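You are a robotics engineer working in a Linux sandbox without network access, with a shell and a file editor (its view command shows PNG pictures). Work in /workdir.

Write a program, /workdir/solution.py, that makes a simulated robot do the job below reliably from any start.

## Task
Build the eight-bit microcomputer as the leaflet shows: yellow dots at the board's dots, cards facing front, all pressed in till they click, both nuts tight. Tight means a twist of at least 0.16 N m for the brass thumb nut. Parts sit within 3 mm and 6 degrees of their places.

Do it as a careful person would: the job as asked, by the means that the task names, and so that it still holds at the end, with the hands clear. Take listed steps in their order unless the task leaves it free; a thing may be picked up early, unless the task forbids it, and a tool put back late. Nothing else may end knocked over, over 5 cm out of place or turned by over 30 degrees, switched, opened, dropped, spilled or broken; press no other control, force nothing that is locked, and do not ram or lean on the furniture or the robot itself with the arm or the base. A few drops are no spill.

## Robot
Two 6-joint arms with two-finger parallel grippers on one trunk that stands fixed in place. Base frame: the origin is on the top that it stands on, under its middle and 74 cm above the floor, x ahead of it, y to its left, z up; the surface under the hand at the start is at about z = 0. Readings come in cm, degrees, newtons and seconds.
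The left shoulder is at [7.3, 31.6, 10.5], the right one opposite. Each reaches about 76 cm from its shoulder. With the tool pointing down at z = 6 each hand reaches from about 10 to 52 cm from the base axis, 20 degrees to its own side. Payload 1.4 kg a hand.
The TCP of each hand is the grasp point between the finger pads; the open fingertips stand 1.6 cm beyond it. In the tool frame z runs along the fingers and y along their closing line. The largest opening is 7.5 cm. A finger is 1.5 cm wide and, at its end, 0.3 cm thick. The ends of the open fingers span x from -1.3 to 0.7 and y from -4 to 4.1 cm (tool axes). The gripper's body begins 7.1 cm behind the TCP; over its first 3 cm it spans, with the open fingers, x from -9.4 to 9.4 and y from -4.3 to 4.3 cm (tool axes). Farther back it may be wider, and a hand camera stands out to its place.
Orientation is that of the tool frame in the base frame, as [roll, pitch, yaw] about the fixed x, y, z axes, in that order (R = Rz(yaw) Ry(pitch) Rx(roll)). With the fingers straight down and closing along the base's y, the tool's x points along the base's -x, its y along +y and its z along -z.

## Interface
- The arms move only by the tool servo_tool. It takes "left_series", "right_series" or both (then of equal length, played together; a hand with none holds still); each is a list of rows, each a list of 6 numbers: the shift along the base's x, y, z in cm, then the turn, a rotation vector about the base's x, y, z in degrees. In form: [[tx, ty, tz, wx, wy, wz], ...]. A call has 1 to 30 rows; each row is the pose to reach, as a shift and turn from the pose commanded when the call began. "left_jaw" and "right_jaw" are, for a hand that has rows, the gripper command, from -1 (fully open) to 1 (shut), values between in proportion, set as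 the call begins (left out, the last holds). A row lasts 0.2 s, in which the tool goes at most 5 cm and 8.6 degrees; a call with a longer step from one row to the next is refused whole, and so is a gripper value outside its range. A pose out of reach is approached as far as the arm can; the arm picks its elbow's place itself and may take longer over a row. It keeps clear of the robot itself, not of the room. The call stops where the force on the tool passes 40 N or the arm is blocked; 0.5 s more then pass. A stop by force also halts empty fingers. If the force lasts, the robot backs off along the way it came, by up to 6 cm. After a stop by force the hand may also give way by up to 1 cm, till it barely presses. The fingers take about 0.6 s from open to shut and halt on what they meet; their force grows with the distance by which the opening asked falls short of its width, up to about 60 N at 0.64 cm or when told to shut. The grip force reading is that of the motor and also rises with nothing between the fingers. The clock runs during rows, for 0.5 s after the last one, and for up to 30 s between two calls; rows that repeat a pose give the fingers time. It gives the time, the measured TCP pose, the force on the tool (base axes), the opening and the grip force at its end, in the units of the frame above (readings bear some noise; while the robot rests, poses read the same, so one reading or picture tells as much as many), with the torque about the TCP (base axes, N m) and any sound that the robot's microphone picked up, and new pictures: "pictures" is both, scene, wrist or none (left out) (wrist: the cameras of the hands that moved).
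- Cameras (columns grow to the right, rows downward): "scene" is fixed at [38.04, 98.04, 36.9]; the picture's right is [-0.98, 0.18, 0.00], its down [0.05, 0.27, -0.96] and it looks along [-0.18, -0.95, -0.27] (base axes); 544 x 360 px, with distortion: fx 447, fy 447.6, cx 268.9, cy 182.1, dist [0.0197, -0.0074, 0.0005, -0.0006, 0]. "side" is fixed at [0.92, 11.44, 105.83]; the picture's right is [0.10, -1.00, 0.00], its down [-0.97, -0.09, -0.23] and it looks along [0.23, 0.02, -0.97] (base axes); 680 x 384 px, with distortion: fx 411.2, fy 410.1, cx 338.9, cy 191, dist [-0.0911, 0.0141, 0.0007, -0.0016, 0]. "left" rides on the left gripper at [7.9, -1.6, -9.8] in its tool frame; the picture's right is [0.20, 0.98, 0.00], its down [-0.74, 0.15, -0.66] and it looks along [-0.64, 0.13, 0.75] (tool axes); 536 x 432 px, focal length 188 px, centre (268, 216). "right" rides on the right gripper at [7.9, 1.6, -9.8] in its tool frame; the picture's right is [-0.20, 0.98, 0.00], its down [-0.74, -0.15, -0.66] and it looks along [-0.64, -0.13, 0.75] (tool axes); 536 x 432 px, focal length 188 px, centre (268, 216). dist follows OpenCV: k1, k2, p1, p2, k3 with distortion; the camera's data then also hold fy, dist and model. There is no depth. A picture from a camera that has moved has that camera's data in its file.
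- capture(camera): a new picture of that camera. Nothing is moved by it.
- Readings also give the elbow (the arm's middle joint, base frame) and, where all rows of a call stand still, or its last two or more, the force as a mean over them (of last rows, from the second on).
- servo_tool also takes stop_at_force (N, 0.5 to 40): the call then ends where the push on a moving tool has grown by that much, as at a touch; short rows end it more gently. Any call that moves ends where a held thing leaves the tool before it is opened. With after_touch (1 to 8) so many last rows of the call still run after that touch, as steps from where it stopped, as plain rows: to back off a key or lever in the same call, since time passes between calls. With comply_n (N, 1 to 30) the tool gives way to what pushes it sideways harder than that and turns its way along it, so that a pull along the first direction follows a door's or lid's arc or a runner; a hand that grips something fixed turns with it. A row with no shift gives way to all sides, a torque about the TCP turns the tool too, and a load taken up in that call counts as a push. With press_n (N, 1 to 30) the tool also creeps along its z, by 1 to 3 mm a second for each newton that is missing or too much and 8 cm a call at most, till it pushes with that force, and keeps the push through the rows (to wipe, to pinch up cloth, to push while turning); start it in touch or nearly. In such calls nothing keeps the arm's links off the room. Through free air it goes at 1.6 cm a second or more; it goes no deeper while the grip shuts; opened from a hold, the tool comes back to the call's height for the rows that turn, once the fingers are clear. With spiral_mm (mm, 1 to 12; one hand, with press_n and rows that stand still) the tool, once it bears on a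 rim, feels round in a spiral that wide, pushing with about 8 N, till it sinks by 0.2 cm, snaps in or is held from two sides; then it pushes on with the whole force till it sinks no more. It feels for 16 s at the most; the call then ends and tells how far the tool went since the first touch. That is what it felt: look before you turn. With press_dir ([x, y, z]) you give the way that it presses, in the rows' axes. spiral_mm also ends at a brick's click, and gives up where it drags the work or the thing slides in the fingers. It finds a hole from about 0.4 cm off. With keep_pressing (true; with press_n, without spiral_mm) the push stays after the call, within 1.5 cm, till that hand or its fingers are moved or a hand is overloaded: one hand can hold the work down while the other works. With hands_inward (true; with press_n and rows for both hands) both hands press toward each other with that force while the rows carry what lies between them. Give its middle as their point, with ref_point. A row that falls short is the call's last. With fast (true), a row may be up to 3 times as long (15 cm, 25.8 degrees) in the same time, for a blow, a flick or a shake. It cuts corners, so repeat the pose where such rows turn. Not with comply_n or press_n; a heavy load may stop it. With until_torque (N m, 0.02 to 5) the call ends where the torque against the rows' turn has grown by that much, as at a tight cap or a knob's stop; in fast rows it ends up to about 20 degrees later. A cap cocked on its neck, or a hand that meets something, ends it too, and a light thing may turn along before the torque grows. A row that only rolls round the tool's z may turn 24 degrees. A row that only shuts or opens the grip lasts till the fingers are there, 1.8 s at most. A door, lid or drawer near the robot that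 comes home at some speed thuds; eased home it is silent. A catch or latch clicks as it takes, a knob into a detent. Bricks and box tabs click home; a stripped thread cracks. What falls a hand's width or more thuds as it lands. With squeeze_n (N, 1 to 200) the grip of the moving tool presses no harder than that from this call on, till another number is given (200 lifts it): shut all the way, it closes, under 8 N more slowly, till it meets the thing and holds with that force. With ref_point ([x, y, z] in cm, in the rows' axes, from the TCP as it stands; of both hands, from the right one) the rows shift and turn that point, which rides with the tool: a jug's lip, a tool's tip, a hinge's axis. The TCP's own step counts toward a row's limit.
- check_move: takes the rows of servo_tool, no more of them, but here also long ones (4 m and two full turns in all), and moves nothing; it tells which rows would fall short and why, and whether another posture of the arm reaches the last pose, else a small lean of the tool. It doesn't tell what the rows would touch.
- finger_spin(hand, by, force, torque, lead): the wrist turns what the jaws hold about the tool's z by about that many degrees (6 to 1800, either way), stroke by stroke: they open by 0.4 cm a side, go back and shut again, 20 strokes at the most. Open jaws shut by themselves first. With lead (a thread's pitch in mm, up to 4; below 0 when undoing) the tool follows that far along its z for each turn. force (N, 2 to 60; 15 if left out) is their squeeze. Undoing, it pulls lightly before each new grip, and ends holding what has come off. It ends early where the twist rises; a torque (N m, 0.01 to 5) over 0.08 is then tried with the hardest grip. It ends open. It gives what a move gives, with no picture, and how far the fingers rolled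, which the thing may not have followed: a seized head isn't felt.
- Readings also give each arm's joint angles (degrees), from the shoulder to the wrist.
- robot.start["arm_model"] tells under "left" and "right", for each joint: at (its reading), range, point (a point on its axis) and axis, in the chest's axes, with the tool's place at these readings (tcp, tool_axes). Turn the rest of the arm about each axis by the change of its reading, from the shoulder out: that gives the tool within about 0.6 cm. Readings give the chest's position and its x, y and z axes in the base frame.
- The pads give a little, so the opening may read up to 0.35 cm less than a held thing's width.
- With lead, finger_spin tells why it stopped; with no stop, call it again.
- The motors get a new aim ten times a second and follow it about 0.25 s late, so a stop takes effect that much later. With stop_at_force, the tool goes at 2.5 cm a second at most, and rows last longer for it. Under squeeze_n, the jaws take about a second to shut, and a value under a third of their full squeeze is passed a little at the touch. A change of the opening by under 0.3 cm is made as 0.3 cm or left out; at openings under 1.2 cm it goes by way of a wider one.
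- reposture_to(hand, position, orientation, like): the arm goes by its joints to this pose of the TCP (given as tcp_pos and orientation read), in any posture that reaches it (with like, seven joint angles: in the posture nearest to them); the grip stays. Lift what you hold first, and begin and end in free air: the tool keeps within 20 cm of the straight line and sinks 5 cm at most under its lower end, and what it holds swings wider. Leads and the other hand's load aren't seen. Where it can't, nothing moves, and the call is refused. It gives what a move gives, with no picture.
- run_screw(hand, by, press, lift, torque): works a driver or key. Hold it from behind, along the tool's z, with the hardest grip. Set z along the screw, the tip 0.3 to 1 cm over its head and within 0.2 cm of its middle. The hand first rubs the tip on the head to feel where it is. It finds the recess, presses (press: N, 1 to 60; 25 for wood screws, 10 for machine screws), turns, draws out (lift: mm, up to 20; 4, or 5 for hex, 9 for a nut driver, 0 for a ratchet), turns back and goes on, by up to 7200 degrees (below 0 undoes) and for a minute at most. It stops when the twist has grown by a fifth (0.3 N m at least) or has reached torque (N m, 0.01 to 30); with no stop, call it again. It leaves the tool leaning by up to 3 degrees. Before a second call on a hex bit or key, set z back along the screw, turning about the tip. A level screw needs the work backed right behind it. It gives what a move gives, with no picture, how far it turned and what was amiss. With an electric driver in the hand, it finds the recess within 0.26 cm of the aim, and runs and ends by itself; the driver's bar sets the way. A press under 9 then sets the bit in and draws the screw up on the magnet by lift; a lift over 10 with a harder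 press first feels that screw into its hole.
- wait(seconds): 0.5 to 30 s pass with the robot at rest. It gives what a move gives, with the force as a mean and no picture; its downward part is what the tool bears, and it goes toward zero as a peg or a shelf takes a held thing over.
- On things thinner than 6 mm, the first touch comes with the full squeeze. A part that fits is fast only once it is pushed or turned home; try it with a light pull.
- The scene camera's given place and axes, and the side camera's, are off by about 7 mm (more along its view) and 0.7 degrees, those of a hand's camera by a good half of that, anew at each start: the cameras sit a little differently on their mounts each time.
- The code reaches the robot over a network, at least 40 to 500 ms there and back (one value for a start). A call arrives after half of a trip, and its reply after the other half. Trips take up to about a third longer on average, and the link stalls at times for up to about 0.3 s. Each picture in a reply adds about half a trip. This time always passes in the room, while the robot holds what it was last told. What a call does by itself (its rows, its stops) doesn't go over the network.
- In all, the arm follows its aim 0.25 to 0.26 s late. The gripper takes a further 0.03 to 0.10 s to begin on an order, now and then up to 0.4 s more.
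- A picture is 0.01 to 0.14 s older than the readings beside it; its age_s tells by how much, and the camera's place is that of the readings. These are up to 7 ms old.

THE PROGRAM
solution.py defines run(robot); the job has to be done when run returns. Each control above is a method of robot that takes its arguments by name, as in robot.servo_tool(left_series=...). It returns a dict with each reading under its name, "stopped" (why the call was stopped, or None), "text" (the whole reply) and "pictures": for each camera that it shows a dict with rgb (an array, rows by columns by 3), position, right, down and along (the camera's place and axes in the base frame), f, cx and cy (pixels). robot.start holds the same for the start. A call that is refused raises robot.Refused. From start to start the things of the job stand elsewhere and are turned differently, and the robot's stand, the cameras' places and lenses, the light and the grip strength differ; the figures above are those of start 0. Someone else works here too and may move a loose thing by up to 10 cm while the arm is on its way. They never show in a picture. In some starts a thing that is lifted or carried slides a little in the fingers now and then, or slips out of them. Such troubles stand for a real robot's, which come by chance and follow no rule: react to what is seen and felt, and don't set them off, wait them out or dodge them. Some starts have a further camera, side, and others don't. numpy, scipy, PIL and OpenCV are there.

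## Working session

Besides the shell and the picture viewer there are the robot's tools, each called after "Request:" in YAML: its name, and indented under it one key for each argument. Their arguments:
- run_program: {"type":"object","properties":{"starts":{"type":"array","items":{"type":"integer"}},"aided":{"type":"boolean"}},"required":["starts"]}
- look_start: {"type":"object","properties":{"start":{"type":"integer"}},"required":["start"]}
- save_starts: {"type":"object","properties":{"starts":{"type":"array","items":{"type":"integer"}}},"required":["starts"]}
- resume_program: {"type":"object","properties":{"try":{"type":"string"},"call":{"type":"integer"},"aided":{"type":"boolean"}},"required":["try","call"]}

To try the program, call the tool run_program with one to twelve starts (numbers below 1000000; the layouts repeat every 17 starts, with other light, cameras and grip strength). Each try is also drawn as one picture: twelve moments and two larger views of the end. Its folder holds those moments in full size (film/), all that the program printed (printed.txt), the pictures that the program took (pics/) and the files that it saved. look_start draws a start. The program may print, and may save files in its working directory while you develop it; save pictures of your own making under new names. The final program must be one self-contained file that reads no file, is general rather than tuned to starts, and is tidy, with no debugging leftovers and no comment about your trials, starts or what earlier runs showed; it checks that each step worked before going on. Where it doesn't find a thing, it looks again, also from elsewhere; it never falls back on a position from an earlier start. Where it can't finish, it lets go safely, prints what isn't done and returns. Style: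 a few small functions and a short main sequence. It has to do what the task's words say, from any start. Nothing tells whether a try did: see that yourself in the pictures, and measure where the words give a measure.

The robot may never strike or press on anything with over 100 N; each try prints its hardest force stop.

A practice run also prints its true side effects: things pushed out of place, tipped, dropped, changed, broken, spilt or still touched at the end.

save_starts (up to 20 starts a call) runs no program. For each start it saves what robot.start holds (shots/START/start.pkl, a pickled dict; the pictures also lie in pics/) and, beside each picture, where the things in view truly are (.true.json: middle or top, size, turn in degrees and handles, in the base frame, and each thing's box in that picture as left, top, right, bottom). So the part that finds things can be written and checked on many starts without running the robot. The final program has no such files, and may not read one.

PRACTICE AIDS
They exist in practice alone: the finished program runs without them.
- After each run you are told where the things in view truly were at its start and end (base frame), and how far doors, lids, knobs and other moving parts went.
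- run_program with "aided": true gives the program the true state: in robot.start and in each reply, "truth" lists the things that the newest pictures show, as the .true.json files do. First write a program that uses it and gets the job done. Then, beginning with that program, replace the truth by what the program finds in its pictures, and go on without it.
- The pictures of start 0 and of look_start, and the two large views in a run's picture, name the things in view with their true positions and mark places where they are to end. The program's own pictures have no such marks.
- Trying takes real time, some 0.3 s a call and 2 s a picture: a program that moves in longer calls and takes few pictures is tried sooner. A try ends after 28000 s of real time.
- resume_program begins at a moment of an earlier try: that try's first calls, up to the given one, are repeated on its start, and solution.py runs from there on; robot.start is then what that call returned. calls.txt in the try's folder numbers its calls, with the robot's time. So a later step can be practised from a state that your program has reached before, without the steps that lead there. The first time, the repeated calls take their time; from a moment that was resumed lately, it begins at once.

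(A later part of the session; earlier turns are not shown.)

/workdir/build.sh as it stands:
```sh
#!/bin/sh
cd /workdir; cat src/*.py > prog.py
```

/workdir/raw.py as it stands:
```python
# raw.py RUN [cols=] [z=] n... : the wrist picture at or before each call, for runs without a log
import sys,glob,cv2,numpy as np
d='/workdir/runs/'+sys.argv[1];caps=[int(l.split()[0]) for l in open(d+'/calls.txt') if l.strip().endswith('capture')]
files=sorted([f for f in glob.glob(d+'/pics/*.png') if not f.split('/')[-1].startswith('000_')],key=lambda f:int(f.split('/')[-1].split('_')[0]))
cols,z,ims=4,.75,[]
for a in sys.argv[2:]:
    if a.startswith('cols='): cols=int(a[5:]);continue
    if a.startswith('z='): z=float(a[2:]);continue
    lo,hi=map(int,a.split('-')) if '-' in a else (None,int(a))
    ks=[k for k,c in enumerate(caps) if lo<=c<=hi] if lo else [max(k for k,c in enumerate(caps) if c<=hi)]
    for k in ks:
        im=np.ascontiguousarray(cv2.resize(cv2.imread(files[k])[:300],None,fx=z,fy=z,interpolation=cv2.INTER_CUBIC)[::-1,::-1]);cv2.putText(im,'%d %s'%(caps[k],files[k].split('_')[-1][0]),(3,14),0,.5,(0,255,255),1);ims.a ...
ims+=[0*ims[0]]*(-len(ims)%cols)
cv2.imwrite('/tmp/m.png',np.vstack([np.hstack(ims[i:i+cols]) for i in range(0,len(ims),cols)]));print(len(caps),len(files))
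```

Request:
run_program:
  starts: [204,207,143]
  aided: true

```text
start 204: the program ran to its end; ended at 425 s after 222 calls; force stops 0; side effects: none; picture: runs/048_start204/film.png
truly, at the start (base frame, cm): green main board middle [38.1, 14.7, 4.9], turned -89.0 degrees; hold-down bar middle [38.1, 32.6, 0.5], turned -96.0 degrees; white processor chip middle [29.2, -10.0, 0.8], turned -89.0 degrees; black memory chip middle [19.8, -17.1, 0.8], turned -89.0 degrees; black memory chip middle [24.4, -9.8, 0.8], turned -89.0 degrees; grey window chip middle [14.8, -10.0, 0.8], turned -89.0 degrees; purple timer chip middle [24.6, -17.0, 0.8], turned -89.0 degrees; silver clock module middle [29.4, -17.4, 0.9], turned -89.0 degrees; blue relay middle [15.0, -17.2, 1.3], turned -89.0 degrees; red circuit card middle [30.4, 45.1, 3.9], turned -75.0 degrees; yellow circuit card middle [22.3, 42.9, 3.9], turned -75.0 degrees; blue circuit card middle [38.5, 47.3, 3.9], turned -75.0 degrees; white circuit card middle [34.5, 46.2, 3.9], turned -75.0 degrees; black circuit card middle [26.4, 44.0, 3.9], turned -75.0 degrees; brass thumb nut middle [34.2, -16.5, 1.1], turned -89.0 degrees; brass thumb nut middle [34.0, -9.3, 1.1], turned -89.0 degrees
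truly, at the end (base frame, cm): green main board middle [37.8, 14.9, 4.9], turned -87.0 degrees; hold-down bar middle [38.1, 32.6, 0.5], turned -96.0 degrees; white processor chip middle [29.2, -10.0, 0.8], turned -89.0 degrees; black memory chip middle [19.8, -17.1, 0.8], turned -89.0 degrees; black memory chip middle [24.4, -9.8, 0.8], turned -89.0 degrees; grey window chip middle [14.8, -10.0, 0.8], turned -89.0 degrees; purple timer chip middle [24.6, -17.0, 0.8], turned -89.0 degrees; silver clock module middle [29.4, -17.4, 0.9], turned -89.0 degrees; blue relay middle [15.0, -17.2, 1.3], turned -89.0 degrees; red circuit card middle [42.7, 21.4, 4.9], turned -87.0 degrees; yellow circuit card middle [22.3, 42.9, 3.9], turned -75.0 degrees; blue circuit card middle [38.5, 47.3, 3.9], turned -75.0 degrees; white circuit card middle [34.5, 46.2, 3.9], turned -75.0 degrees; black circuit card middle [26.4, 44.0, 3.9], turned -75.0 degrees; brass thumb nut middle [34.2, -16.5, 1.1], turned -89.0 degrees; brass thumb nut middle [34.0, -9.3, 1.1], turned -89.0 degrees

start 207: the program ran to its end; ended at 526 s after 274 calls; force stops 0; side effects: none; picture: runs/048_start207/film.png
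truly, at the start (base frame, cm): green main board middle [35.2, 3.7, 4.9], turned -10.0 degrees; hold-down bar middle [28.9, 24.8, 0.5], turned -94.0 degrees; white processor chip middle [40.5, -17.7, 0.8], turned -95.0 degrees; black memory chip middle [30.3, -23.6, 0.8], turned -95.0 degrees; black memory chip middle [35.7, -16.8, 0.8], turned -95.0 degrees; grey window chip middle [26.2, -16.0, 0.8], turned -95.0 degrees; purple timer chip middle [35.1, -24.0, 0.8], turned -95.0 degrees; silver clock module middle [39.8, -25.0, 0.9], turned -95.0 degrees; blue relay middle [25.5, -23.2, 1.3], turned -95.0 degrees; red circuit card middle [27.0, 36.4, 3.9], turned -82.0 degrees; yellow circuit card middle [18.7, 35.2, 3.9], turned -82.0 degrees; blue circuit card middle [35.3, 37.5, 3.9], turned -82.0 degrees; white circuit card middle [31.2, 36.9, 3.9], turned -82.0 degrees; black circuit card middle [22.8, 35.8, 3.9], turned -82.0 degrees; brass thumb nut middle [44.7, -24.7, 1.1], turned -95.0 degrees; brass thumb nut middle [45.3, -17.5, 1.1], turned -95.0 degrees
truly, at the end (base frame, cm): green main board middle [35.3, 3.9, 4.9], turned -9.0 degrees; hold-down bar middle [28.9, 24.8, 0.5], turned -94.0 degrees; white processor chip middle [40.5, -17.7, 0.8], turned -95.0 degrees; black memory chip middle [30.3, -23.6, 0.8], turned -95.0 degrees; black memory chip middle [35.7, -16.8, 0.8], turned -95.0 degrees; grey window chip middle [26.2, -16.0, 0.8], turned -95.0 degrees; purple timer chip middle [43.7, 0.7, 1.9], turned -9.0 degrees; silver clock module middle [39.8, -25.0, 0.9], turned -95.0 degrees; blue relay middle [25.5, -23.2, 1.3], turned -95.0 degrees; red circuit card middle [27.0, 36.4, 3.9], turned -82.0 degrees; yellow circuit card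 middle [18.7, 35.2, 3.9], turned -82.0 degrees; blue circuit card middle [35.3, 37.5, 3.9], turned -82.0 degrees; white circuit card middle [31.2, 36.9, 3.9], turned -82.0 degrees; black circuit card middle [22.8, 35.8, 3.9], turned -82.0 degrees; brass thumb nut middle [44.7, -24.7, 1.1], turned -95.0 degrees; brass thumb nut middle [45.3, -17.5, 1.1], turned -95.0 degrees

start 143: the program ran to its end; ended at 516 s after 286 calls; force stops 0; side effects: none; picture: runs/048_start143/film.png
truly, at the start (base frame, cm): green main board middle [31.0, 21.5, 4.9], turned 14.0 degrees; hold-down bar middle [38.1, 38.9, 0.5], turned -76.0 degrees; white processor chip middle [29.0, -0.2, 0.8], turned -89.0 degrees; black memory chip middle [19.6, -7.3, 0.8], turned -89.0 degrees; black memory chip middle [24.2, 0.0, 0.8], turned -89.0 degrees; grey window chip middle [14.6, -0.2, 0.8], turned -89.0 degrees; purple timer chip middle [24.4, -7.1, 0.8], turned -89.0 degrees; silver clock module middle [29.2, -7.6, 0.9], turned -89.0 degrees; blue relay middle [14.8, -7.4, 1.3], turned -89.0 degrees; red circuit card middle [19.8, 54.3, 3.9], turned -78.0 degrees; yellow circuit card middle [11.6, 52.6, 3.9], turned -78.0 degrees; blue circuit card middle [28.1, 56.0, 3.9], turned -78.0 degrees; white circuit card middle [24.0, 55.2, 3.9], turned -78.0 degrees; black circuit card middle [15.7, 53.4, 3.9], turned -78.0 degrees; brass thumb nut middle [33.9, -6.7, 1.1], turned -89.0 degrees; brass thumb nut middle [33.8, 0.5, 1.1], turned -89.0 degrees
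truly, at the end (base frame, cm): green main board middle [31.2, 21.8, 4.9], turned 13.0 degrees; hold-down bar middle [38.1, 38.9, 0.5], turned -76.0 degrees; white processor chip middle [29.0, -0.2, 0.8], turned -89.0 degrees; black memory chip middle [19.6, -7.3, 0.8], turned -89.0 degrees; black memory chip middle [24.2, 0.0, 0.8], turned -89.0 degrees; grey window chip middle [14.6, -0.2, 0.8], turned -89.0 degrees; purple timer chip middle [24.4, -7.1, 0.8], turned -89.0 degrees; silver clock module middle [29.2, -7.6, 0.9], turned -89.0 degrees; blue relay middle [14.8, -7.4, 1.3], turned -89.0 degrees; red circuit card middle [23.9, 25.4, 4.9], turned 13.0 degrees; yellow circuit card middle [12.2, 50.4, 3.9], turned -62.0 degrees; blue circuit card middle [27.2, 58.1, 3.9], turned -62.0 degrees; white circuit card middle [23.5, 56.1, 3.9], turned -62.0 degrees; black circuit card middle [16.0, 52.4, 3.9], turned -62.0 degrees; brass thumb nut middle [33.9, -6.7, 1.1], turned -89.0 degrees; brass thumb nut middle [33.8, 0.5, 1.1], turned -89.0 degrees
```

```bash
cd /workdir; for d in runs/048_start*; do echo "== $d"; grep -v "settle\|hindrance\|see \|held w\|confirm\|facing\|found\|line_up\|mount\|opening\|height" $d/log.txt | cut -c1-130 | awk '/push/{printf "%s/%s ", $3, $6; next} {print}' | tail -n +3; done
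```

```text
== runs/048_start143
[45] FIT red card real 169 cpu 71
[51]  plan red card left tilt 5 [ 67.66   0.51 114.4   54.93  87.9  -37.09] [ 18.82  54.65   1.03   3.51  -1.24 -58.24] 10.6s
[55]  grip
[73]    grip 0.68 58.1
[73]  swivel
[75]    turn -0.37 [ 0.63 -0.65  1.26  0.75 -0.69 -2.88] 0.68
[80]  plan red card left tilt 5 [ 50.24  -6.01 123.23  57.21  83.36 107.66] None 1.0s
[85]  grip
[105]    grip 0.72 58.0
[108]   came_along False q 0.48
[108]   drawn 3 slot 0.0 w 0.29 q 0.48 [-0.03  0.03  0.04  0.22  0.39 -0.08] dist 2.81
[108]  insert
[112]  gauge
10/12.7] [125]   landed [1.2 0.  0.8] miss [-0.11  0.03 -0.11] true [1.13 0.08 0.7  0.   1.  ]
10/13.5] [158]   landed [0.  0.  0.8] miss [-0.15 -0.06 -0.29] true [-0.04 -0.04  0.4   0.    1.  ]
10/14.2] 13/18. 16/2.7 [162]   DEAF on purpose
[162]   !! None ['heard: snap']
19/20.8] 22/26.7] 25/28.1] [165]  stuck
[167]   came_along True q 0.49
[171]  press_again
[173]  plan red card left tilt 5 [-12.81 -15.61 127.32  62.21  85.58 -30.21] None 0.7s
[176]  grip
[193]    grip 0.68 58.0
10/13.9] 13/16.5] 16/20.6] 19/22. 22/26.2] 25/28.3] 28/31.4] [207]  press_again
[209]  plan red card left tilt 5 [-11.8  -15.56 126.81  62.71  85.95 -28.21] None 0.5s
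[212]  grip
[213]    turn 0.04 [ 0.21 -0.9   0.8  -0.84 -0.14  0.3 ] 2.4
[225]    grip 0.72 58.2
10/13.8] 13/16.9] 16/20. 19/21.7] 22/25.6] 25/27.3] 28/31.7] [239]  press_again
[241]  plan red card left tilt 5 [-11.7  -15.61 126.81  62.74  85.96 -28.16] None 0.4s
[244]  grip
[245]    turn -0.03 [-0.26 -0.91  0.9  -0.82 -0.36 -0.31] 2.4
[266]    grip 0.68 58.4
10/15.3] 13/16.3] 16/20.5] 19/24.7] 22/27.1] 25/28.5] 28/29.7] 31/33.4] [281] RESULT False True
[281]  withdraw
[286] END real 449 cpu 90
== runs/048_start204
[47] FIT red card real 175 cpu 75
[51]  plan red card left tilt 5 [ 43.26   5.56 112.53  61.09  98.07 -60.42] None 9.3s
[55]  grip
[71]    grip 0.69 60.0
[74]   came_along False q 0.34
[74]   drawn 3 slot 0.0 w 0.27 q 0.34 [ 0.2  -0.06  0.05 -0.02  0.04 -0.22] dist 2.64
[74]  insert
[76]  gauge
10/-0.3 [92]   landed [1.2 0.  0.8] miss [-0.03  0.02 -0.14] true [ 1.29 -0.01  0.7   1.    1.  ]
10/12.1] [104]   landed [0.  0.  0.8] miss [-0.06 -0.02 -0.3 ] true [-0.01 -0.09  0.4   1.    1.  ]
10/12.8] 13/15.3] 16/18.2] [108]   DEAF on purpose
[108]   !! None ['heard: snap']
19/19.6] 22/23.2] 25/27.4] 28/31.] [112]  stuck
[114]   came_along True q 0.51
[118]  press_again
[120]  plan red card left tilt 5 [ -3.76  25.07  85.01  72.35  96.86 -94.13] None 0.4s
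[123]  grip
[135]    grip 0.69 60.3
10/12.8] 13/15.9] 16/18.8] 19/21.5] 22/23.6] 25/26.7] 28/30.8] 31/32.5] [150]  press_again
[152]  plan red card left tilt 5 [ -3.35  23.44  87.17  71.54  97.11 -95.23] None 0.6s
[155]  grip
[156]    turn 0.09 [-0.48 -1.24  0.83 -1.01  0.33  0.84] 2.18
[169]    grip 0.7 59.9
10/14.1] 13/15.3] 16/19.6] 19/21.4] 22/23.4] 25/26.6] 28/31.3] [183]  press_again
[185]  plan red card left tilt 5 [ -3.34  23.5   87.13  71.64  97.09 -95.16] None 0.4s
[188]  grip
[202]    grip 0.69 60.1
10/-0.6 13/16.8] 16/20.2] 19/22.1] 22/24.7] 25/27.5] 28/31.6] [216] RESULT False True
[216]  withdraw
[222] END real 386 cpu 89
== runs/048_start207
[52] FIT timer real 214 cpu 99
[54]  plan timer right tilt 10 [ 12.14   7.13 118.66  42.44  94.47  17.09] None 5.7s
[58]  grip
[83]    grip 3.14 27.4
[84]  insert
[87]  gauge
8/6.6] [100]   landed [0.5  0.   0.36] miss [-0.06  0.14 -0.04] true [0.42 0.18 0.33 2.   0.  ]
8/7.5] [116]   landed [0.   0.   0.36] miss [ 0.02 -0.01 -0.22] true [0.03 0.11 0.13 1.   0.  ]
10/8.8] 13/11.8] 16/14.1] 19/15.5] [124]  press_top
10/4.1] 13/8.9] 16/4. 19/0.4 [144]   DEAF on purpose
[144]   !! None ['heard: snap']
22/18.2] 25/22.5] 28/25.5] 31/2.8 [149]   pressed top () False [0.03 0.11 0.13 0.   0.  ]
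[149] SETBACK the timer did not click
[149]  recover
[153]  locate
[155]   by_seat True [-0.09 -0.21  0.2  -0.02  0.02 -6.13]
[155] FIT timer real 333 cpu 110
[159]  plan timer left tilt 5 [ -32.04   43.94   64.31   68.43   94.34 -103.01] None 9.0s
[164]  grip
[184]    grip 3.14 27.1
[184]  stuck
[186]   came_along True q 0.48
[190]  press_again
[192]  plan timer left tilt 5 [ -32.1    42.22   67.87   66.89   94.5  -109.75] None 2.0s
[194]  press_top
10/0. 13/-2.1 16/0.1 19/21.6] 22/0.4 25/26.6] [210]   pressed top (0.4,) False [-0.   -0.05  0.03  0.    0.  ]
[210]  press_again
[212]  plan timer left tilt 10 [ -29.9    39.83   73.17   62.22   99.23 -108.66] None 1.9s
[214]  press_top
10/11.4] 13/-1.4 16/18.4] 19/21.6] 22/25. 25/0.2 [234]   pressed top (-0.4,) False [-0.   -0.05  0.03  0.    0.  ]
[234]  press_again
[236]  plan timer left tilt 10 [ -29.9    40.1    72.77   62.45   99.23 -108.65] None 2.3s
[238]  press_top
10/11.6] 13/0. 16/-0.7 19/21.7] 22/25. 25/-1.7 [267]   pressed top (0,) False [-0.   -0.05  0.03  0.    0.  ]
[267] RESULT False True
[267]  withdraw
[274] END real 476 cpu 124
```

```bash
cd /workdir; ./build.sh; cp prog.py solution.py; cp prog.py prog_049.py; md5sum solution.py; python -m pyflakes solution.py 2>/dev/null; awk 'length>135' solution.py | wc -l; grep -n "print\|open(" solution.py; ls runs | grep -c "start2[7-9][0-9]"; ls runs | grep "start2[7-9][0-9]"
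```

```text
dd639d2f35b9c24e1000f0fe12833ce8  solution.py
1
1694:        print("Stopped: %s. Not fitted: %s." % (setback, ", ".join(part.name for part in bench.parts if not part.done)))
1698:        print("The hands are not parked: %s." % setback)
1
044_start271
```

Request:
run_program:
  starts: [272,274,276,277,278,279,281,282,283,285,287,288]

```text
start 272: the program ran to its end; ended at 2948 s after 1669 calls; force stops 0; side effects: none; picture: runs/049_start272/film.png
truly, at the start (base frame, cm): green main board middle [38.1, 14.7, 4.9], turned -89.0 degrees; hold-down bar middle [38.1, 32.6, 0.5], turned -96.0 degrees; white processor chip middle [29.2, -10.0, 0.8], turned -89.0 degrees; black memory chip middle [19.8, -17.1, 0.8], turned -89.0 degrees; black memory chip middle [24.4, -9.8, 0.8], turned -89.0 degrees; grey window chip middle [14.8, -10.0, 0.8], turned -89.0 degrees; purple timer chip middle [24.6, -17.0, 0.8], turned -89.0 degrees; silver clock module middle [29.4, -17.4, 0.9], turned -89.0 degrees; blue relay middle [15.0, -17.2, 1.3], turned -89.0 degrees; red circuit card middle [30.4, 45.1, 3.9], turned -75.0 degrees; yellow circuit card middle [22.3, 42.9, 3.9], turned -75.0 degrees; blue circuit card middle [38.5, 47.3, 3.9], turned -75.0 degrees; white circuit card middle [34.5, 46.2, 3.9], turned -75.0 degrees; black circuit card middle [26.4, 44.0, 3.9], turned -75.0 degrees; brass thumb nut middle [34.2, -16.5, 1.1], turned -89.0 degrees; brass thumb nut middle [34.0, -9.3, 1.1], turned -89.0 degrees
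truly, at the end (base frame, cm): green main board middle [38.1, 14.7, 4.9], turned -89.0 degrees; hold-down bar middle [38.1, 20.9, 8.5], turned -89.0 degrees; white processor chip middle [44.4, 9.0, 1.9], turned -89.0 degrees; black memory chip middle [40.5, 6.0, 1.9], turned -89.0 degrees; black memory chip middle [40.4, 11.7, 1.9], turned -89.0 degrees; grey window chip middle [36.4, 11.7, 1.9], turned -89.0 degrees; purple timer chip middle [36.5, 5.9, 1.9], turned -89.0 degrees; silver clock module middle [32.2, 11.6, 1.9], turned -89.0 degrees; blue relay middle [32.3, 5.8, 2.4], turned -89.0 degrees; red circuit card middle [43.2, 21.0, 4.9], turned -89.0 degrees; yellow circuit card middle [40.6, 21.0, 4.9], turned -89.0 degrees; blue circuit card middle [38.0, 20.9, 4.9], turned -89.0 degrees; white circuit card middle [35.4, 20.8, 4.9], turned -89.0 degrees; black circuit card middle [32.8, 20.8, 4.9], turned -89.0 degrees; brass thumb nut middle [46.2, 21.1, 9.7], turned -86.0 degrees; brass thumb nut middle [29.8, 20.8, 9.7], turned -103.0 degrees

start 274: the program ran to its end; ended at 3699 s after 1797 calls; force stops 1, the hardest at 40 N; side effects: none; picture: runs/049_start274/film.png
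truly, at the start (base frame, cm): green main board middle [34.6, 16.1, 4.9], turned -90.0 degrees; hold-down bar middle [16.8, 19.6, 0.5], turned -174.0 degrees; white processor chip middle [33.1, -9.3, 0.8], turned -93.0 degrees; black memory chip middle [23.2, -15.7, 0.8], turned -93.0 degrees; black memory chip middle [28.3, -8.7, 0.8], turned -93.0 degrees; grey window chip middle [18.7, -8.3, 0.8], turned -93.0 degrees; purple timer chip middle [28.0, -15.9, 0.8], turned -93.0 degrees; silver clock module middle [32.8, -16.7, 0.9], turned -93.0 degrees; blue relay middle [18.4, -15.5, 1.3], turned -93.0 degrees; red circuit card middle [32.6, 40.0, 3.9], turned -86.0 degrees; yellow circuit card middle [24.2, 39.4, 3.9], turned -86.0 degrees; blue circuit card middle [40.9, 40.7, 3.9], turned -86.0 degrees; white circuit card middle [36.7, 40.3, 3.9], turned -86.0 degrees; black circuit card middle [28.4, 39.7, 3.9], turned -86.0 degrees; brass thumb nut middle [37.6, -16.1, 1.1], turned -93.0 degrees; brass thumb nut middle [37.9, -8.9, 1.1], turned -93.0 degrees
truly, at the end (base frame, cm): green main board middle [34.7, 16.2, 4.9], turned -90.0 degrees; hold-down bar middle [34.7, 22.4, 8.5], turned -90.0 degrees; white processor chip middle [40.9, 10.4, 1.9], turned -90.0 degrees; black memory chip middle [36.9, 13.2, 1.9], turned -90.0 degrees; black memory chip middle [36.9, 7.4, 1.9], turned -89.0 degrees; grey window chip middle [32.9, 13.2, 1.9], turned -90.0 degrees; purple timer chip middle [32.9, 7.4, 1.9], turned -89.0 degrees; silver clock module middle [28.7, 13.2, 1.9], turned -90.0 degrees; blue relay middle [28.7, 7.4, 2.4], turned -90.0 degrees; red circuit card middle [39.9, 22.4, 4.9], turned -89.0 degrees; yellow circuit card middle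 [37.3, 22.4, 4.9], turned -90.0 degrees; blue circuit card middle [34.7, 22.4, 4.9], turned -89.0 degrees; white circuit card middle [32.1, 22.4, 4.9], turned -90.0 degrees; black circuit card middle [29.5, 22.4, 4.9], turned -90.0 degrees; brass thumb nut middle [26.5, 22.4, 9.7], turned 3.0 degrees; brass thumb nut middle [42.9, 22.4, 9.7], turned 50.0 degrees

start 276: the program ran to its end; ended at 2647 s after 1611 calls; force stops 1, the hardest at 40 N; side effects: none; picture: runs/049_start276/film.png
truly, at the start (base frame, cm): green main board middle [29.9, 17.7, 4.9], turned -83.0 degrees; hold-down bar middle [46.4, 16.1, 0.5], turned -11.0 degrees; white processor chip middle [36.3, -8.7, 0.8], turned -88.0 degrees; black memory chip middle [26.9, -15.8, 0.8], turned -88.0 degrees; black memory chip middle [31.5, -8.5, 0.8], turned -88.0 degrees; grey window chip middle [21.9, -8.8, 0.8], turned -88.0 degrees; purple timer chip middle [31.7, -15.7, 0.8], turned -88.0 degrees; silver clock module middle [36.5, -16.1, 0.9], turned -88.0 degrees; blue relay middle [22.1, -16.0, 1.3], turned -88.0 degrees; red circuit card middle [41.2, 44.2, 3.9], turned -82.0 degrees; yellow circuit card middle [32.9, 42.9, 3.9], turned -82.0 degrees; blue circuit card middle [49.5, 45.4, 3.9], turned -82.0 degrees; white circuit card middle [45.4, 44.8, 3.9], turned -82.0 degrees; black circuit card middle [37.1, 43.5, 3.9], turned -82.0 degrees; brass thumb nut middle [41.3, -15.1, 1.1], turned -88.0 degrees; brass thumb nut middle [41.0, -7.9, 1.1], turned -88.0 degrees
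truly, at the end (base frame, cm): green main board middle [30.0, 17.9, 4.9], turned -83.0 degrees; hold-down bar middle [29.3, 24.0, 8.5], turned -83.0 degrees; white processor chip middle [36.8, 12.9, 1.9], turned -83.0 degrees; black memory chip middle [32.5, 15.1, 1.9], turned -84.0 degrees; black memory chip middle [33.2, 9.4, 1.9], turned -83.0 degrees; grey window chip middle [28.6, 14.7, 1.9], turned -83.0 degrees; purple timer chip middle [29.3, 8.9, 1.9], turned -83.0 degrees; silver clock module middle [24.4, 14.2, 1.9], turned -83.0 degrees; blue relay middle [25.1, 8.4, 2.4], turned -83.0 degrees; red circuit card middle [34.4, 24.6, 4.9], turned -83.0 degrees; yellow circuit card middle [31.8, 24.3, 4.9], turned -83.0 degrees; blue circuit card middle [29.2, 24.0, 4.9], turned -83.0 degrees; white circuit card middle [26.6, 23.7, 4.9], turned -83.0 degrees; black circuit card middle [24.1, 23.4, 4.9], turned -83.0 degrees; brass thumb nut middle [21.1, 23.0, 9.7], turned 9.0 degrees; brass thumb nut middle [37.4, 25.0, 9.7], turned -59.0 degrees

start 277: the program ran to its end; ended at 2700 s after 1770 calls; force stops 1, the hardest at 40 N; side effects: none; picture: runs/049_start277/film.png
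truly, at the start (base frame, cm): green main board middle [23.0, 14.2, 4.9], turned -88.0 degrees; hold-down bar middle [29.8, 30.4, 0.5], turned -88.0 degrees; white processor chip middle [34.0, -7.5, 0.8], turned -90.0 degrees; black memory chip middle [24.5, -14.4, 0.8], turned -90.0 degrees; black memory chip middle [29.2, -7.2, 0.8], turned -90.0 degrees; grey window chip middle [19.6, -7.2, 0.8], turned -90.0 degrees; purple timer chip middle [29.3, -14.4, 0.8], turned -90.0 degrees; silver clock module middle [34.1, -14.9, 0.9], turned -90.0 degrees; blue relay middle [19.7, -14.4, 1.3], turned -90.0 degrees; red circuit card middle [28.0, 43.1, 3.9], turned -108.0 degrees; yellow circuit card middle [20.0, 45.8, 3.9], turned -108.0 degrees; blue circuit card middle [36.0, 40.5, 3.9], turned -108.0 degrees; white circuit card middle [32.0, 41.8, 3.9], turned -108.0 degrees; black circuit card middle [24.0, 44.4, 3.9], turned -108.0 degrees; brass thumb nut middle [38.9, -14.1, 1.1], turned -90.0 degrees; brass thumb nut middle [38.8, -6.9, 1.1], turned -90.0 degrees
truly, at the end (base frame, cm): green main board middle [23.1, 14.2, 4.9], turned -88.0 degrees; hold-down bar middle [22.9, 20.4, 8.5], turned -88.0 degrees; white processor chip middle [29.5, 8.6, 1.9], turned -88.0 degrees; black memory chip middle [25.4, 11.3, 1.9], turned -87.0 degrees; black memory chip middle [25.6, 5.5, 1.9], turned -87.0 degrees; grey window chip middle [21.4, 11.1, 1.9], turned -87.0 degrees; purple timer chip middle [21.6, 5.3, 1.9], turned -88.0 degrees; silver clock module middle [17.2, 11.0, 1.9], turned -88.0 degrees; blue relay middle [17.4, 5.2, 2.4], turned -88.0 degrees; red circuit card middle [28.0, 20.6, 4.9], turned -88.0 degrees; yellow circuit card middle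 [25.4, 20.5, 4.9], turned -88.0 degrees; blue circuit card middle [22.8, 20.4, 4.9], turned -88.0 degrees; white circuit card middle [20.2, 20.3, 4.9], turned -88.0 degrees; black circuit card middle [17.6, 20.2, 4.9], turned -88.0 degrees; brass thumb nut middle [31.0, 20.7, 9.7], turned 116.0 degrees; brass thumb nut middle [14.6, 20.1, 9.7], turned -79.0 degrees

start 278: the program ran to its end; ended at 2923 s after 1823 calls; force stops 0; side effects: none; picture: runs/049_start278/film.png
truly, at the start (base frame, cm): green main board middle [25.3, 15.7, 4.9], turned 180.0 degrees; hold-down bar middle [28.9, 53.0, 0.5], turned -81.0 degrees; white processor chip middle [32.7, -6.7, 0.8], turned -77.0 degrees; black memory chip middle [24.9, -15.5, 0.8], turned -77.0 degrees; black memory chip middle [27.9, -7.4, 0.8], turned -77.0 degrees; grey window chip middle [18.6, -9.5, 0.8], turned -77.0 degrees; purple timer chip middle [29.5, -14.4, 0.8], turned -77.0 degrees; silver clock module middle [34.3, -13.9, 0.9], turned -77.0 degrees; blue relay middle [20.2, -16.5, 1.3], turned -77.0 degrees; red circuit card middle [35.3, 39.0, 3.9], turned -110.0 degrees; yellow circuit card middle [27.4, 41.9, 3.9], turned -110.0 degrees; blue circuit card middle [43.2, 36.1, 3.9], turned -110.0 degrees; white circuit card middle [39.3, 37.5, 3.9], turned -110.0 degrees; black circuit card middle [31.4, 40.4, 3.9], turned -110.0 degrees; brass thumb nut middle [38.9, -12.1, 1.1], turned -77.0 degrees; brass thumb nut middle [37.3, -5.1, 1.1], turned -77.0 degrees
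truly, at the end (base frame, cm): green main board middle [25.4, 15.8, 4.9], turned -180.0 degrees; hold-down bar middle [31.6, 15.8, 8.5], turned -180.0 degrees; white processor chip middle [19.6, 9.5, 1.9], turned -180.0 degrees; black memory chip middle [22.4, 13.5, 1.9], turned -180.0 degrees; black memory chip middle [16.6, 13.5, 1.9], turned -180.0 degrees; grey window chip middle [22.4, 17.5, 1.9], turned -180.0 degrees; purple timer chip middle [16.6, 17.5, 1.9], turned -180.0 degrees; silver clock module middle [22.4, 21.7, 1.9], turned -180.0 degrees; blue relay middle [16.6, 21.7, 2.4], turned -180.0 degrees; red circuit card middle [31.6, 10.6, 4.9], turned -180.0 degrees; yellow circuit card middle [31.6, 13.2, 4.9], turned -180.0 degrees; blue circuit card middle [31.6, 15.8, 4.9], turned -180.0 degrees; white circuit card middle [31.6, 18.4, 4.9], turned -180.0 degrees; black circuit card middle [31.6, 21.0, 4.9], turned -180.0 degrees; brass thumb nut middle [31.6, 7.6, 9.7], turned -159.0 degrees; brass thumb nut middle [31.6, 24.0, 9.7], turned 148.0 degrees

start 279: the program ran to its end; ended at 2998 s after 1891 calls; force stops 0; side effects: none; picture: runs/049_start279/film.png
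truly, at the start (base frame, cm): green main board middle [31.0, 21.5, 4.9], turned 14.0 degrees; hold-down bar middle [38.1, 38.9, 0.5], turned -76.0 degrees; white processor chip middle [29.0, -0.2, 0.8], turned -89.0 degrees; black memory chip middle [19.6, -7.3, 0.8], turned -89.0 degrees; black memory chip middle [24.2, 0.0, 0.8], turned -89.0 degrees; grey window chip middle [14.6, -0.2, 0.8], turned -89.0 degrees; purple timer chip middle [24.4, -7.1, 0.8], turned -89.0 degrees; silver clock module middle [29.2, -7.6, 0.9], turned -89.0 degrees; blue relay middle [14.8, -7.4, 1.3], turned -89.0 degrees; red circuit card middle [19.8, 54.3, 3.9], turned -78.0 degrees; yellow circuit card middle [11.6, 52.6, 3.9], turned -78.0 degrees; blue circuit card middle [28.1, 56.0, 3.9], turned -78.0 degrees; white circuit card middle [24.0, 55.2, 3.9], turned -78.0 degrees; black circuit card middle [15.7, 53.4, 3.9], turned -78.0 degrees; brass thumb nut middle [33.9, -6.7, 1.1], turned -89.0 degrees; brass thumb nut middle [33.8, 0.5, 1.1], turned -89.0 degrees
truly, at the end (base frame, cm): green main board middle [31.1, 21.6, 4.9], turned 14.0 degrees; hold-down bar middle [25.1, 20.1, 8.5], turned -166.0 degrees; white processor chip middle [35.3, 29.0, 1.9], turned 14.0 degrees; black memory chip middle [39.1, 25.9, 1.9], turned 14.0 degrees; black memory chip middle [33.5, 24.5, 1.9], turned 14.0 degrees; grey window chip middle [34.5, 20.6, 1.9], turned 14.0 degrees; purple timer chip middle [40.1, 22.0, 1.9], turned 14.0 degrees; silver clock module middle [35.5, 16.5, 1.9], turned 14.0 degrees; blue relay middle [41.1, 17.9, 2.4], turned 14.0 degrees; red circuit card middle [23.9, 25.1, 4.9], turned 14.0 degrees; yellow circuit card middle [24.5, 22.6, 4.9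], turned 14.0 degrees; blue circuit card middle [25.1, 20.1, 4.9], turned 14.0 degrees; white circuit card middle [25.8, 17.6, 4.9], turned 14.0 degrees; black circuit card middle [26.4, 15.1, 4.9], turned 14.0 degrees; brass thumb nut middle [27.1, 12.2, 9.7], turned -9.0 degrees; brass thumb nut middle [23.1, 28.1, 9.7], turned 3.0 degrees

start 281: the program ran to its end; ended at 2897 s after 1893 calls; force stops 0; side effects: none; picture: runs/049_start281/film.png
truly, at the start (base frame, cm): green main board middle [32.3, -4.1, 4.9], turned -89.0 degrees; hold-down bar middle [13.2, 6.5, 0.5], turned -19.0 degrees; white processor chip middle [37.5, -28.9, 0.8], turned -83.0 degrees; black memory chip middle [28.7, -36.8, 0.8], turned -83.0 degrees; black memory chip middle [32.6, -29.1, 0.8], turned -83.0 degrees; grey window chip middle [23.1, -30.2, 0.8], turned -83.0 degrees; purple timer chip middle [33.5, -36.2, 0.8], turned -83.0 degrees; silver clock module middle [38.3, -36.2, 0.9], turned -83.0 degrees; blue relay middle [24.0, -37.3, 1.3], turned -83.0 degrees; red circuit card middle [33.1, 23.9, 3.9], turned -74.0 degrees; yellow circuit card middle [25.0, 21.6, 3.9], turned -74.0 degrees; blue circuit card middle [41.2, 26.2, 3.9], turned -74.0 degrees; white circuit card middle [37.1, 25.1, 3.9], turned -74.0 degrees; black circuit card middle [29.0, 22.8, 3.9], turned -74.0 degrees; brass thumb nut middle [43.0, -34.9, 1.1], turned -83.0 degrees; brass thumb nut middle [42.2, -27.7, 1.1], turned -83.0 degrees
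truly, at the end (base frame, cm): green main board middle [32.3, -4.1, 4.9], turned -89.0 degrees; hold-down bar middle [32.1, 2.2, 8.5], turned -89.0 degrees; white processor chip middle [38.7, -9.7, 1.9], turned -89.0 degrees; black memory chip middle [34.6, -7.0, 1.9], turned -89.0 degrees; black memory chip middle [34.7, -12.8, 1.9], turned -89.0 degrees; grey window chip middle [30.6, -7.1, 1.9], turned -89.0 degrees; purple timer chip middle [30.7, -12.9, 1.9], turned -89.0 degrees; silver clock module middle [26.4, -7.2, 1.9], turned -89.0 degrees; blue relay middle [26.5, -13.0, 2.4], turned -88.0 degrees; red circuit card middle [37.4, 2.2, 4.9], turned -89.0 degrees; yellow circuit card middle [34.8, 2.2, 4.9], turned -89.0 degrees; blue circuit card middle [32.2, 2.1, 4.9], turned -89.0 degrees; white circuit card middle [29.6, 2.0, 4.9], turned -89.0 degrees; black circuit card middle [27.0, 2.0, 4.9], turned -89.0 degrees; brass thumb nut middle [40.4, 2.3, 9.7], turned 48.0 degrees; brass thumb nut middle [24.0, 1.9, 9.7], turned 158.0 degrees

start 282: the program ran to its end; ended at 3041 s after 1792 calls; force stops 0; side effects: none; picture: runs/049_start282/film.png
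truly, at the start (base frame, cm): green main board middle [34.4, 15.1, 4.9], turned -87.0 degrees; hold-down bar middle [33.2, 32.3, 0.5], turned -89.0 degrees; white processor chip middle [35.4, -9.3, 0.8], turned -86.0 degrees; black memory chip middle [26.3, -16.8, 0.8], turned -86.0 degrees; black memory chip middle [30.5, -9.3, 0.8], turned -86.0 degrees; grey window chip middle [21.0, -10.0, 0.8], turned -86.0 degrees; purple timer chip middle [31.1, -16.5, 0.8], turned -86.0 degrees; silver clock module middle [35.9, -16.7, 0.9], turned -86.0 degrees; blue relay middle [21.5, -17.2, 1.3], turned -86.0 degrees; red circuit card middle [19.9, 44.7, 3.9], turned -75.0 degrees; yellow circuit card middle [11.8, 42.5, 3.9], turned -75.0 degrees; blue circuit card middle [28.0, 46.9, 3.9], turned -75.0 degrees; white circuit card middle [23.9, 45.8, 3.9], turned -75.0 degrees; black circuit card middle [15.8, 43.6, 3.9], turned -75.0 degrees; brass thumb nut middle [40.6, -15.6, 1.1], turned -86.0 degrees; brass thumb nut middle [40.1, -8.4, 1.1], turned -86.0 degrees
truly, at the end (base frame, cm): green main board middle [34.4, 15.1, 4.9], turned -87.0 degrees; hold-down bar middle [34.2, 21.3, 8.5], turned -87.0 degrees; white processor chip middle [40.9, 9.7, 1.9], turned -87.0 degrees; black memory chip middle [37.1, 6.4, 1.9], turned -87.0 degrees; black memory chip middle [36.8, 12.2, 1.9], turned -87.0 degrees; grey window chip middle [32.8, 12.0, 1.9], turned -87.0 degrees; purple timer chip middle [33.1, 6.2, 1.9], turned -87.0 degrees; silver clock module middle [28.6, 11.8, 1.9], turned -87.0 degrees; blue relay middle [28.9, 6.0, 2.4], turned -87.0 degrees; red circuit card middle [39.3, 21.6, 4.9], turned -87.0 degrees; yellow circuit card middle [36.7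, 21.5, 4.9], turned -87.0 degrees; blue circuit card middle [34.1, 21.3, 4.9], turned -87.0 degrees; white circuit card middle [31.5, 21.2, 4.9], turned -87.0 degrees; black circuit card middle [28.9, 21.0, 4.9], turned -86.0 degrees; brass thumb nut middle [42.3, 21.7, 9.7], turned 109.0 degrees; brass thumb nut middle [25.9, 20.9, 9.7], turned -101.0 degrees

start 283: the program ran to its end; ended at 2858 s after 1602 calls; force stops 0; side effects: none; picture: runs/049_start283/film.png
truly, at the start (base frame, cm): green main board middle [34.0, 25.0, 4.9], turned -153.0 degrees; hold-down bar middle [24.6, 45.0, 0.5], turned -95.0 degrees; white processor chip middle [31.2, 2.4, 0.8], turned -88.0 degrees; black memory chip middle [21.8, -4.8, 0.8], turned -88.0 degrees; black memory chip middle [26.3, 2.6, 0.8], turned -88.0 degrees; grey window chip middle [16.8, 2.2, 0.8], turned -88.0 degrees; purple timer chip middle [26.6, -4.6, 0.8], turned -88.0 degrees; silver clock module middle [31.5, -5.0, 0.9], turned -88.0 degrees; blue relay middle [17.1, -5.0, 1.3], turned -88.0 degrees; red circuit card middle [31.2, 56.6, 3.9], turned -76.0 degrees; yellow circuit card middle [23.0, 54.5, 3.9], turned -76.0 degrees; blue circuit card middle [39.3, 58.7, 3.9], turned -76.0 degrees; white circuit card middle [35.2, 57.6, 3.9], turned -76.0 degrees; black circuit card middle [27.1, 55.5, 3.9], turned -76.0 degrees; brass thumb nut middle [36.2, -4.0, 1.1], turned -88.0 degrees; brass thumb nut middle [35.9, 3.2, 1.1], turned -88.0 degrees
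truly, at the end (base frame, cm): green main board middle [34.0, 25.0, 4.9], turned -152.0 degrees; hold-down bar middle [39.4, 27.9, 8.5], turned -153.0 degrees; white processor chip middle [31.7, 16.9, 1.9], turned -152.0 degrees; black memory chip middle [32.4, 21.7, 1.9], turned -153.0 degrees; black memory chip middle [27.2, 19.0, 1.9], turned -152.0 degrees; grey window chip middle [30.5, 25.3, 1.9], turned -152.0 degrees; purple timer chip middle [25.4, 22.6, 1.9], turned -152.0 degrees; silver clock module middle [28.6, 29.0, 1.9], turned -153.0 degrees; blue relay middle [23.4, 26.3, 2.4], turned -153.0 degrees; red circuit card middle [41.9, 23.3, 4.9], turned -153.0 degrees; yellow circuit card middle [40.7, 25.6, 4.9], turned -153.0 degrees; blue circuit card middle [39.5, 27.9, 4.9], turned -153.0 degrees; white circuit card middle [38.3, 30.2, 4.9], turned -153.0 degrees; black circuit card middle [37.1, 32.5, 4.9], turned -153.0 degrees; brass thumb nut middle [35.7, 35.2, 9.7], turned 29.0 degrees; brass thumb nut middle [43.3, 20.6, 9.7], turned 117.0 degrees

start 285: the program ran to its end; ended at 906 s after 535 calls; force stops 0; side effects: none; picture: runs/049_start285/film.png
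truly, at the start (base frame, cm): green main board middle [36.4, -6.9, 4.9], turned -88.0 degrees; hold-down bar middle [14.3, 10.1, 0.5], turned -73.0 degrees; white processor chip middle [36.4, -30.1, 0.8], turned -92.0 degrees; black memory chip middle [26.6, -36.5, 0.8], turned -92.0 degrees; black memory chip middle [31.7, -29.5, 0.8], turned -92.0 degrees; grey window chip middle [22.1, -29.2, 0.8], turned -92.0 degrees; purple timer chip middle [31.4, -36.7, 0.8], turned -92.0 degrees; silver clock module middle [36.1, -37.5, 0.9], turned -92.0 degrees; blue relay middle [21.8, -36.4, 1.3], turned -92.0 degrees; red circuit card middle [41.1, 26.3, 3.9], turned -73.0 degrees; yellow circuit card middle [33.1, 23.7, 3.9], turned -73.0 degrees; blue circuit card middle [49.1, 28.8, 3.9], turned -73.0 degrees; white circuit card middle [45.1, 27.5, 3.9], turned -73.0 degrees; black circuit card middle [37.1, 25.0, 3.9], turned -73.0 degrees; brass thumb nut middle [41.0, -36.9, 1.1], turned -92.0 degrees; brass thumb nut middle [41.3, -29.7, 1.1], turned -92.0 degrees
truly, at the end (base frame, cm): green main board middle [36.4, -6.9, 4.9], turned -88.0 degrees; hold-down bar middle [14.3, 10.1, 0.5], turned -73.0 degrees; white processor chip middle [42.8, -12.5, 1.9], turned -88.0 degrees; black memory chip middle [38.9, -15.6, 1.9], turned -88.0 degrees; black memory chip middle [38.7, -9.8, 1.9], turned -88.0 degrees; grey window chip middle [28.6, -23.3, 1.1], turned -147.0 degrees; purple timer chip middle [31.4, -36.7, 0.8], turned -92.0 degrees; silver clock module middle [36.1, -37.5, 0.9], turned -92.0 degrees; blue relay middle [21.8, -36.4, 1.3], turned -92.0 degrees; red circuit card middle [41.1, 26.3, 3.9], turned -73.0 degrees; yellow circuit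 card middle [33.1, 23.7, 3.9], turned -73.0 degrees; blue circuit card middle [49.1, 28.8, 3.9], turned -73.0 degrees; white circuit card middle [45.1, 27.5, 3.9], turned -73.0 degrees; black circuit card middle [37.1, 25.0, 3.9], turned -73.0 degrees; brass thumb nut middle [41.0, -36.9, 1.1], turned -92.0 degrees; brass thumb nut middle [41.3, -29.7, 1.1], turned -92.0 degrees
Stopped: the window chip is not where it should be. Not fitted: window chip, timer, clock, relay, red card, yellow card, blue card, white card, black card, bar, back nut, front nut.

start 287: the program ran to its end; ended at 3095 s after 1922 calls; force stops 0; side effects: none; picture: runs/049_start287/film.png
truly, at the start (base frame, cm): green main board middle [29.6, 12.9, 4.9], turned -19.0 degrees; hold-down bar middle [31.0, 34.0, 0.5], turned -100.0 degrees; white processor chip middle [26.7, -10.1, 0.8], turned -96.0 degrees; black memory chip middle [16.5, -15.9, 0.8], turned -96.0 degrees; black memory chip middle [22.0, -9.2, 0.8], turned -96.0 degrees; grey window chip middle [12.4, -8.3, 0.8], turned -96.0 degrees; purple timer chip middle [21.3, -16.4, 0.8], turned -96.0 degrees; silver clock module middle [26.0, -17.4, 0.9], turned -96.0 degrees; blue relay middle [11.7, -15.5, 1.3], turned -96.0 degrees; red circuit card middle [28.4, 46.6, 3.9], turned -76.0 degrees; yellow circuit card middle [20.3, 44.6, 3.9], turned -76.0 degrees; blue circuit card middle [36.6, 48.6, 3.9], turned -76.0 degrees; white circuit card middle [32.5, 47.6, 3.9], turned -76.0 degrees; black circuit card middle [24.3, 45.6, 3.9], turned -76.0 degrees; brass thumb nut middle [30.8, -17.1, 1.1], turned -96.0 degrees; brass thumb nut middle [31.5, -9.9, 1.1], turned -96.0 degrees
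truly, at the end (base frame, cm): green main board middle [29.7, 13.0, 4.9], turned -20.0 degrees; hold-down bar middle [23.8, 15.1, 8.5], turned 160.0 degrees; white processor chip middle [37.3, 16.9, 1.9], turned -20.0 degrees; black memory chip middle [38.8, 12.1, 1.9], turned -20.0 degrees; black memory chip middle [33.3, 14.1, 1.9], turned -20.0 degrees; grey window chip middle [31.9, 10.3, 1.9], turned -20.0 degrees; purple timer chip middle [37.4, 8.4, 1.9], turned -20.0 degrees; silver clock module middle [30.5, 6.4, 1.9], turned -20.0 degrees; blue relay middle [36.0, 4.4, 2.4], turned -20.0 degrees; red circuit card middle [25.6, 20.0, 4.9], turned -20.0 degrees; yellow circuit card middle [24.8, 17.6, 4.9], turned -20.0 degrees; blue circuit card middle [23.9, 15.1, 4.9], turned -20.0 degrees; white circuit card middle [23.0, 12.7, 4.9], turned -20.0 degrees; black circuit card middle [22.1, 10.2, 4.9], turned -20.0 degrees; brass thumb nut middle [26.7, 22.9, 9.7], turned -139.0 degrees; brass thumb nut middle [21.1, 7.4, 9.7], turned -34.0 degrees

start 288: the program ran to its end; ended at 2826 s after 1744 calls; force stops 0; side effects: none; picture: runs/049_start288/film.png
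truly, at the start (base frame, cm): green main board middle [23.1, -5.9, 4.9], turned -8.0 degrees; hold-down bar middle [32.0, 14.0, 0.5], turned 92.0 degrees; white processor chip middle [30.8, -25.7, 0.8], turned -83.0 degrees; black memory chip middle [22.1, -33.6, 0.8], turned -83.0 degrees; black memory chip middle [26.0, -25.8, 0.8], turned -83.0 degrees; grey window chip middle [16.5, -27.0, 0.8], turned -83.0 degrees; purple timer chip middle [26.8, -33.0, 0.8], turned -83.0 degrees; silver clock module middle [31.7, -33.0, 0.9], turned -83.0 degrees; blue relay middle [17.3, -34.1, 1.3], turned -83.0 degrees; red circuit card middle [35.0, 26.1, 3.9], turned -94.0 degrees; yellow circuit card middle [26.6, 26.7, 3.9], turned -94.0 degrees; blue circuit card middle [43.4, 25.5, 3.9], turned -94.0 degrees; white circuit card middle [39.2, 25.8, 3.9], turned -94.0 degrees; black circuit card middle [30.8, 26.4, 3.9], turned -94.0 degrees; brass thumb nut middle [36.4, -31.6, 1.1], turned -83.0 degrees; brass thumb nut middle [35.5, -24.5, 1.1], turned -83.0 degrees
truly, at the end (base frame, cm): green main board middle [23.1, -5.8, 4.9], turned -9.0 degrees; hold-down bar middle [17.0, -4.9, 8.5], turned -9.0 degrees; white processor chip middle [29.7, -0.6, 1.9], turned -9.0 degrees; black memory chip middle [32.1, -5.0, 1.9], turned -8.0 degrees; black memory chip middle [26.4, -4.1, 1.9], turned -9.0 degrees; grey window chip middle [25.8, -8.1, 1.9], turned -9.0 degrees; purple timer chip middle [31.5, -8.9, 1.9], turned -9.0 degrees; silver clock module middle [25.2, -12.2, 1.9], turned -9.0 degrees; blue relay middle [30.9, -13.1, 2.4], turned -8.0 degrees; red circuit card middle [17.8, 0.2, 4.9], turned -9.0 degrees; yellow circuit card middle [17.4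, -2.4, 4.9], turned -9.0 degrees; blue circuit card middle [17.0, -4.9, 4.9], turned -9.0 degrees; white circuit card middle [16.6, -7.5, 4.9], turned -9.0 degrees; black circuit card middle [16.2, -10.1, 4.9], turned -9.0 degrees; brass thumb nut middle [15.7, -13.0, 9.7], turned 176.0 degrees; brass thumb nut middle [18.2, 3.2, 9.7], turned -52.0 degrees
```

```bash
cd /workdir; awk '$1>=300 {printf "%s%s ", $1, substr($4,1,2)}' runs/049_start285/calls.txt; echo; python raw.py 049_start285 cols=5 z=0.6 330-535
```

```text
300se 301se 302se 303se 304ch 305ch 306ch 307se 308se 309ca 310ch 311se 312ca 313ch 314se 315ch 316ch 317se 318ch 319se 320ca 321se 322se 323se 324se 325re 326se 327se 328re 329se 330ca 331se 332ca 333se 334ca 335se 336ca 337se 338ca 339se 340ca 341ch 342ch 343se 344se 345ca 346ch 347se 348ca 349re 350se 351re 352se 353ca 354se 355ca 356se 357ca 358se 359ca 360ch 361ch 362se 363se 364ca 365re 366se 367se 368re 369se 370ca 371se 372ca 373se 374ca 375se 376ca 377se 378ca 379ch 380ch 381se 382se 383ca 384re 385se 386se 387re 388se 389ca 390se 391ca 392se 393ca 394se 395ca 396se 397ca 398ch 399ch 400se 401se 402ca 403ch 404se 405ca 406re 407se 408se 409re 410se 411ca 412se 413ca 414se 415ca 416se 417ca 418se 419ca 420ch 421ch 422se 423se 424ca 425ch 426se 427ca 428ch 429se 430ch 431se 432ch 433se 434ca 435re 436se 437se 438re 439se 440ca 441se 442ca 443se 444ca 445se 446ca 447se 448ca 449se 450ca 451ch 452ch 453se 454se 455ca 456re 457se 458se 459re 460se 461ca 462se 463ca 464se 465ca 466se 467ca 468se 469ca 470ch 471ch 472se 473se 474ca 475ch 476se 477ca 478re 479se 480se 481re 482se 483ca 484se 485ca 486se 487ca 488se 489ca 490se 491ca 492ch 493ch 494se 495se 496ca 497re 498se 499se 500re 501se 502ca 503se 504ca 505se 506ca 507se 508ca 509se 510ca 511ch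 512ch 513se 514se 515ca 516ch 517se 518ca 519ch 520se 521ch 522se 523ch 524se 525ch 526se 527ch 528se 529ca 530re 531se 532se 533re 534se 535se 
126 126
```

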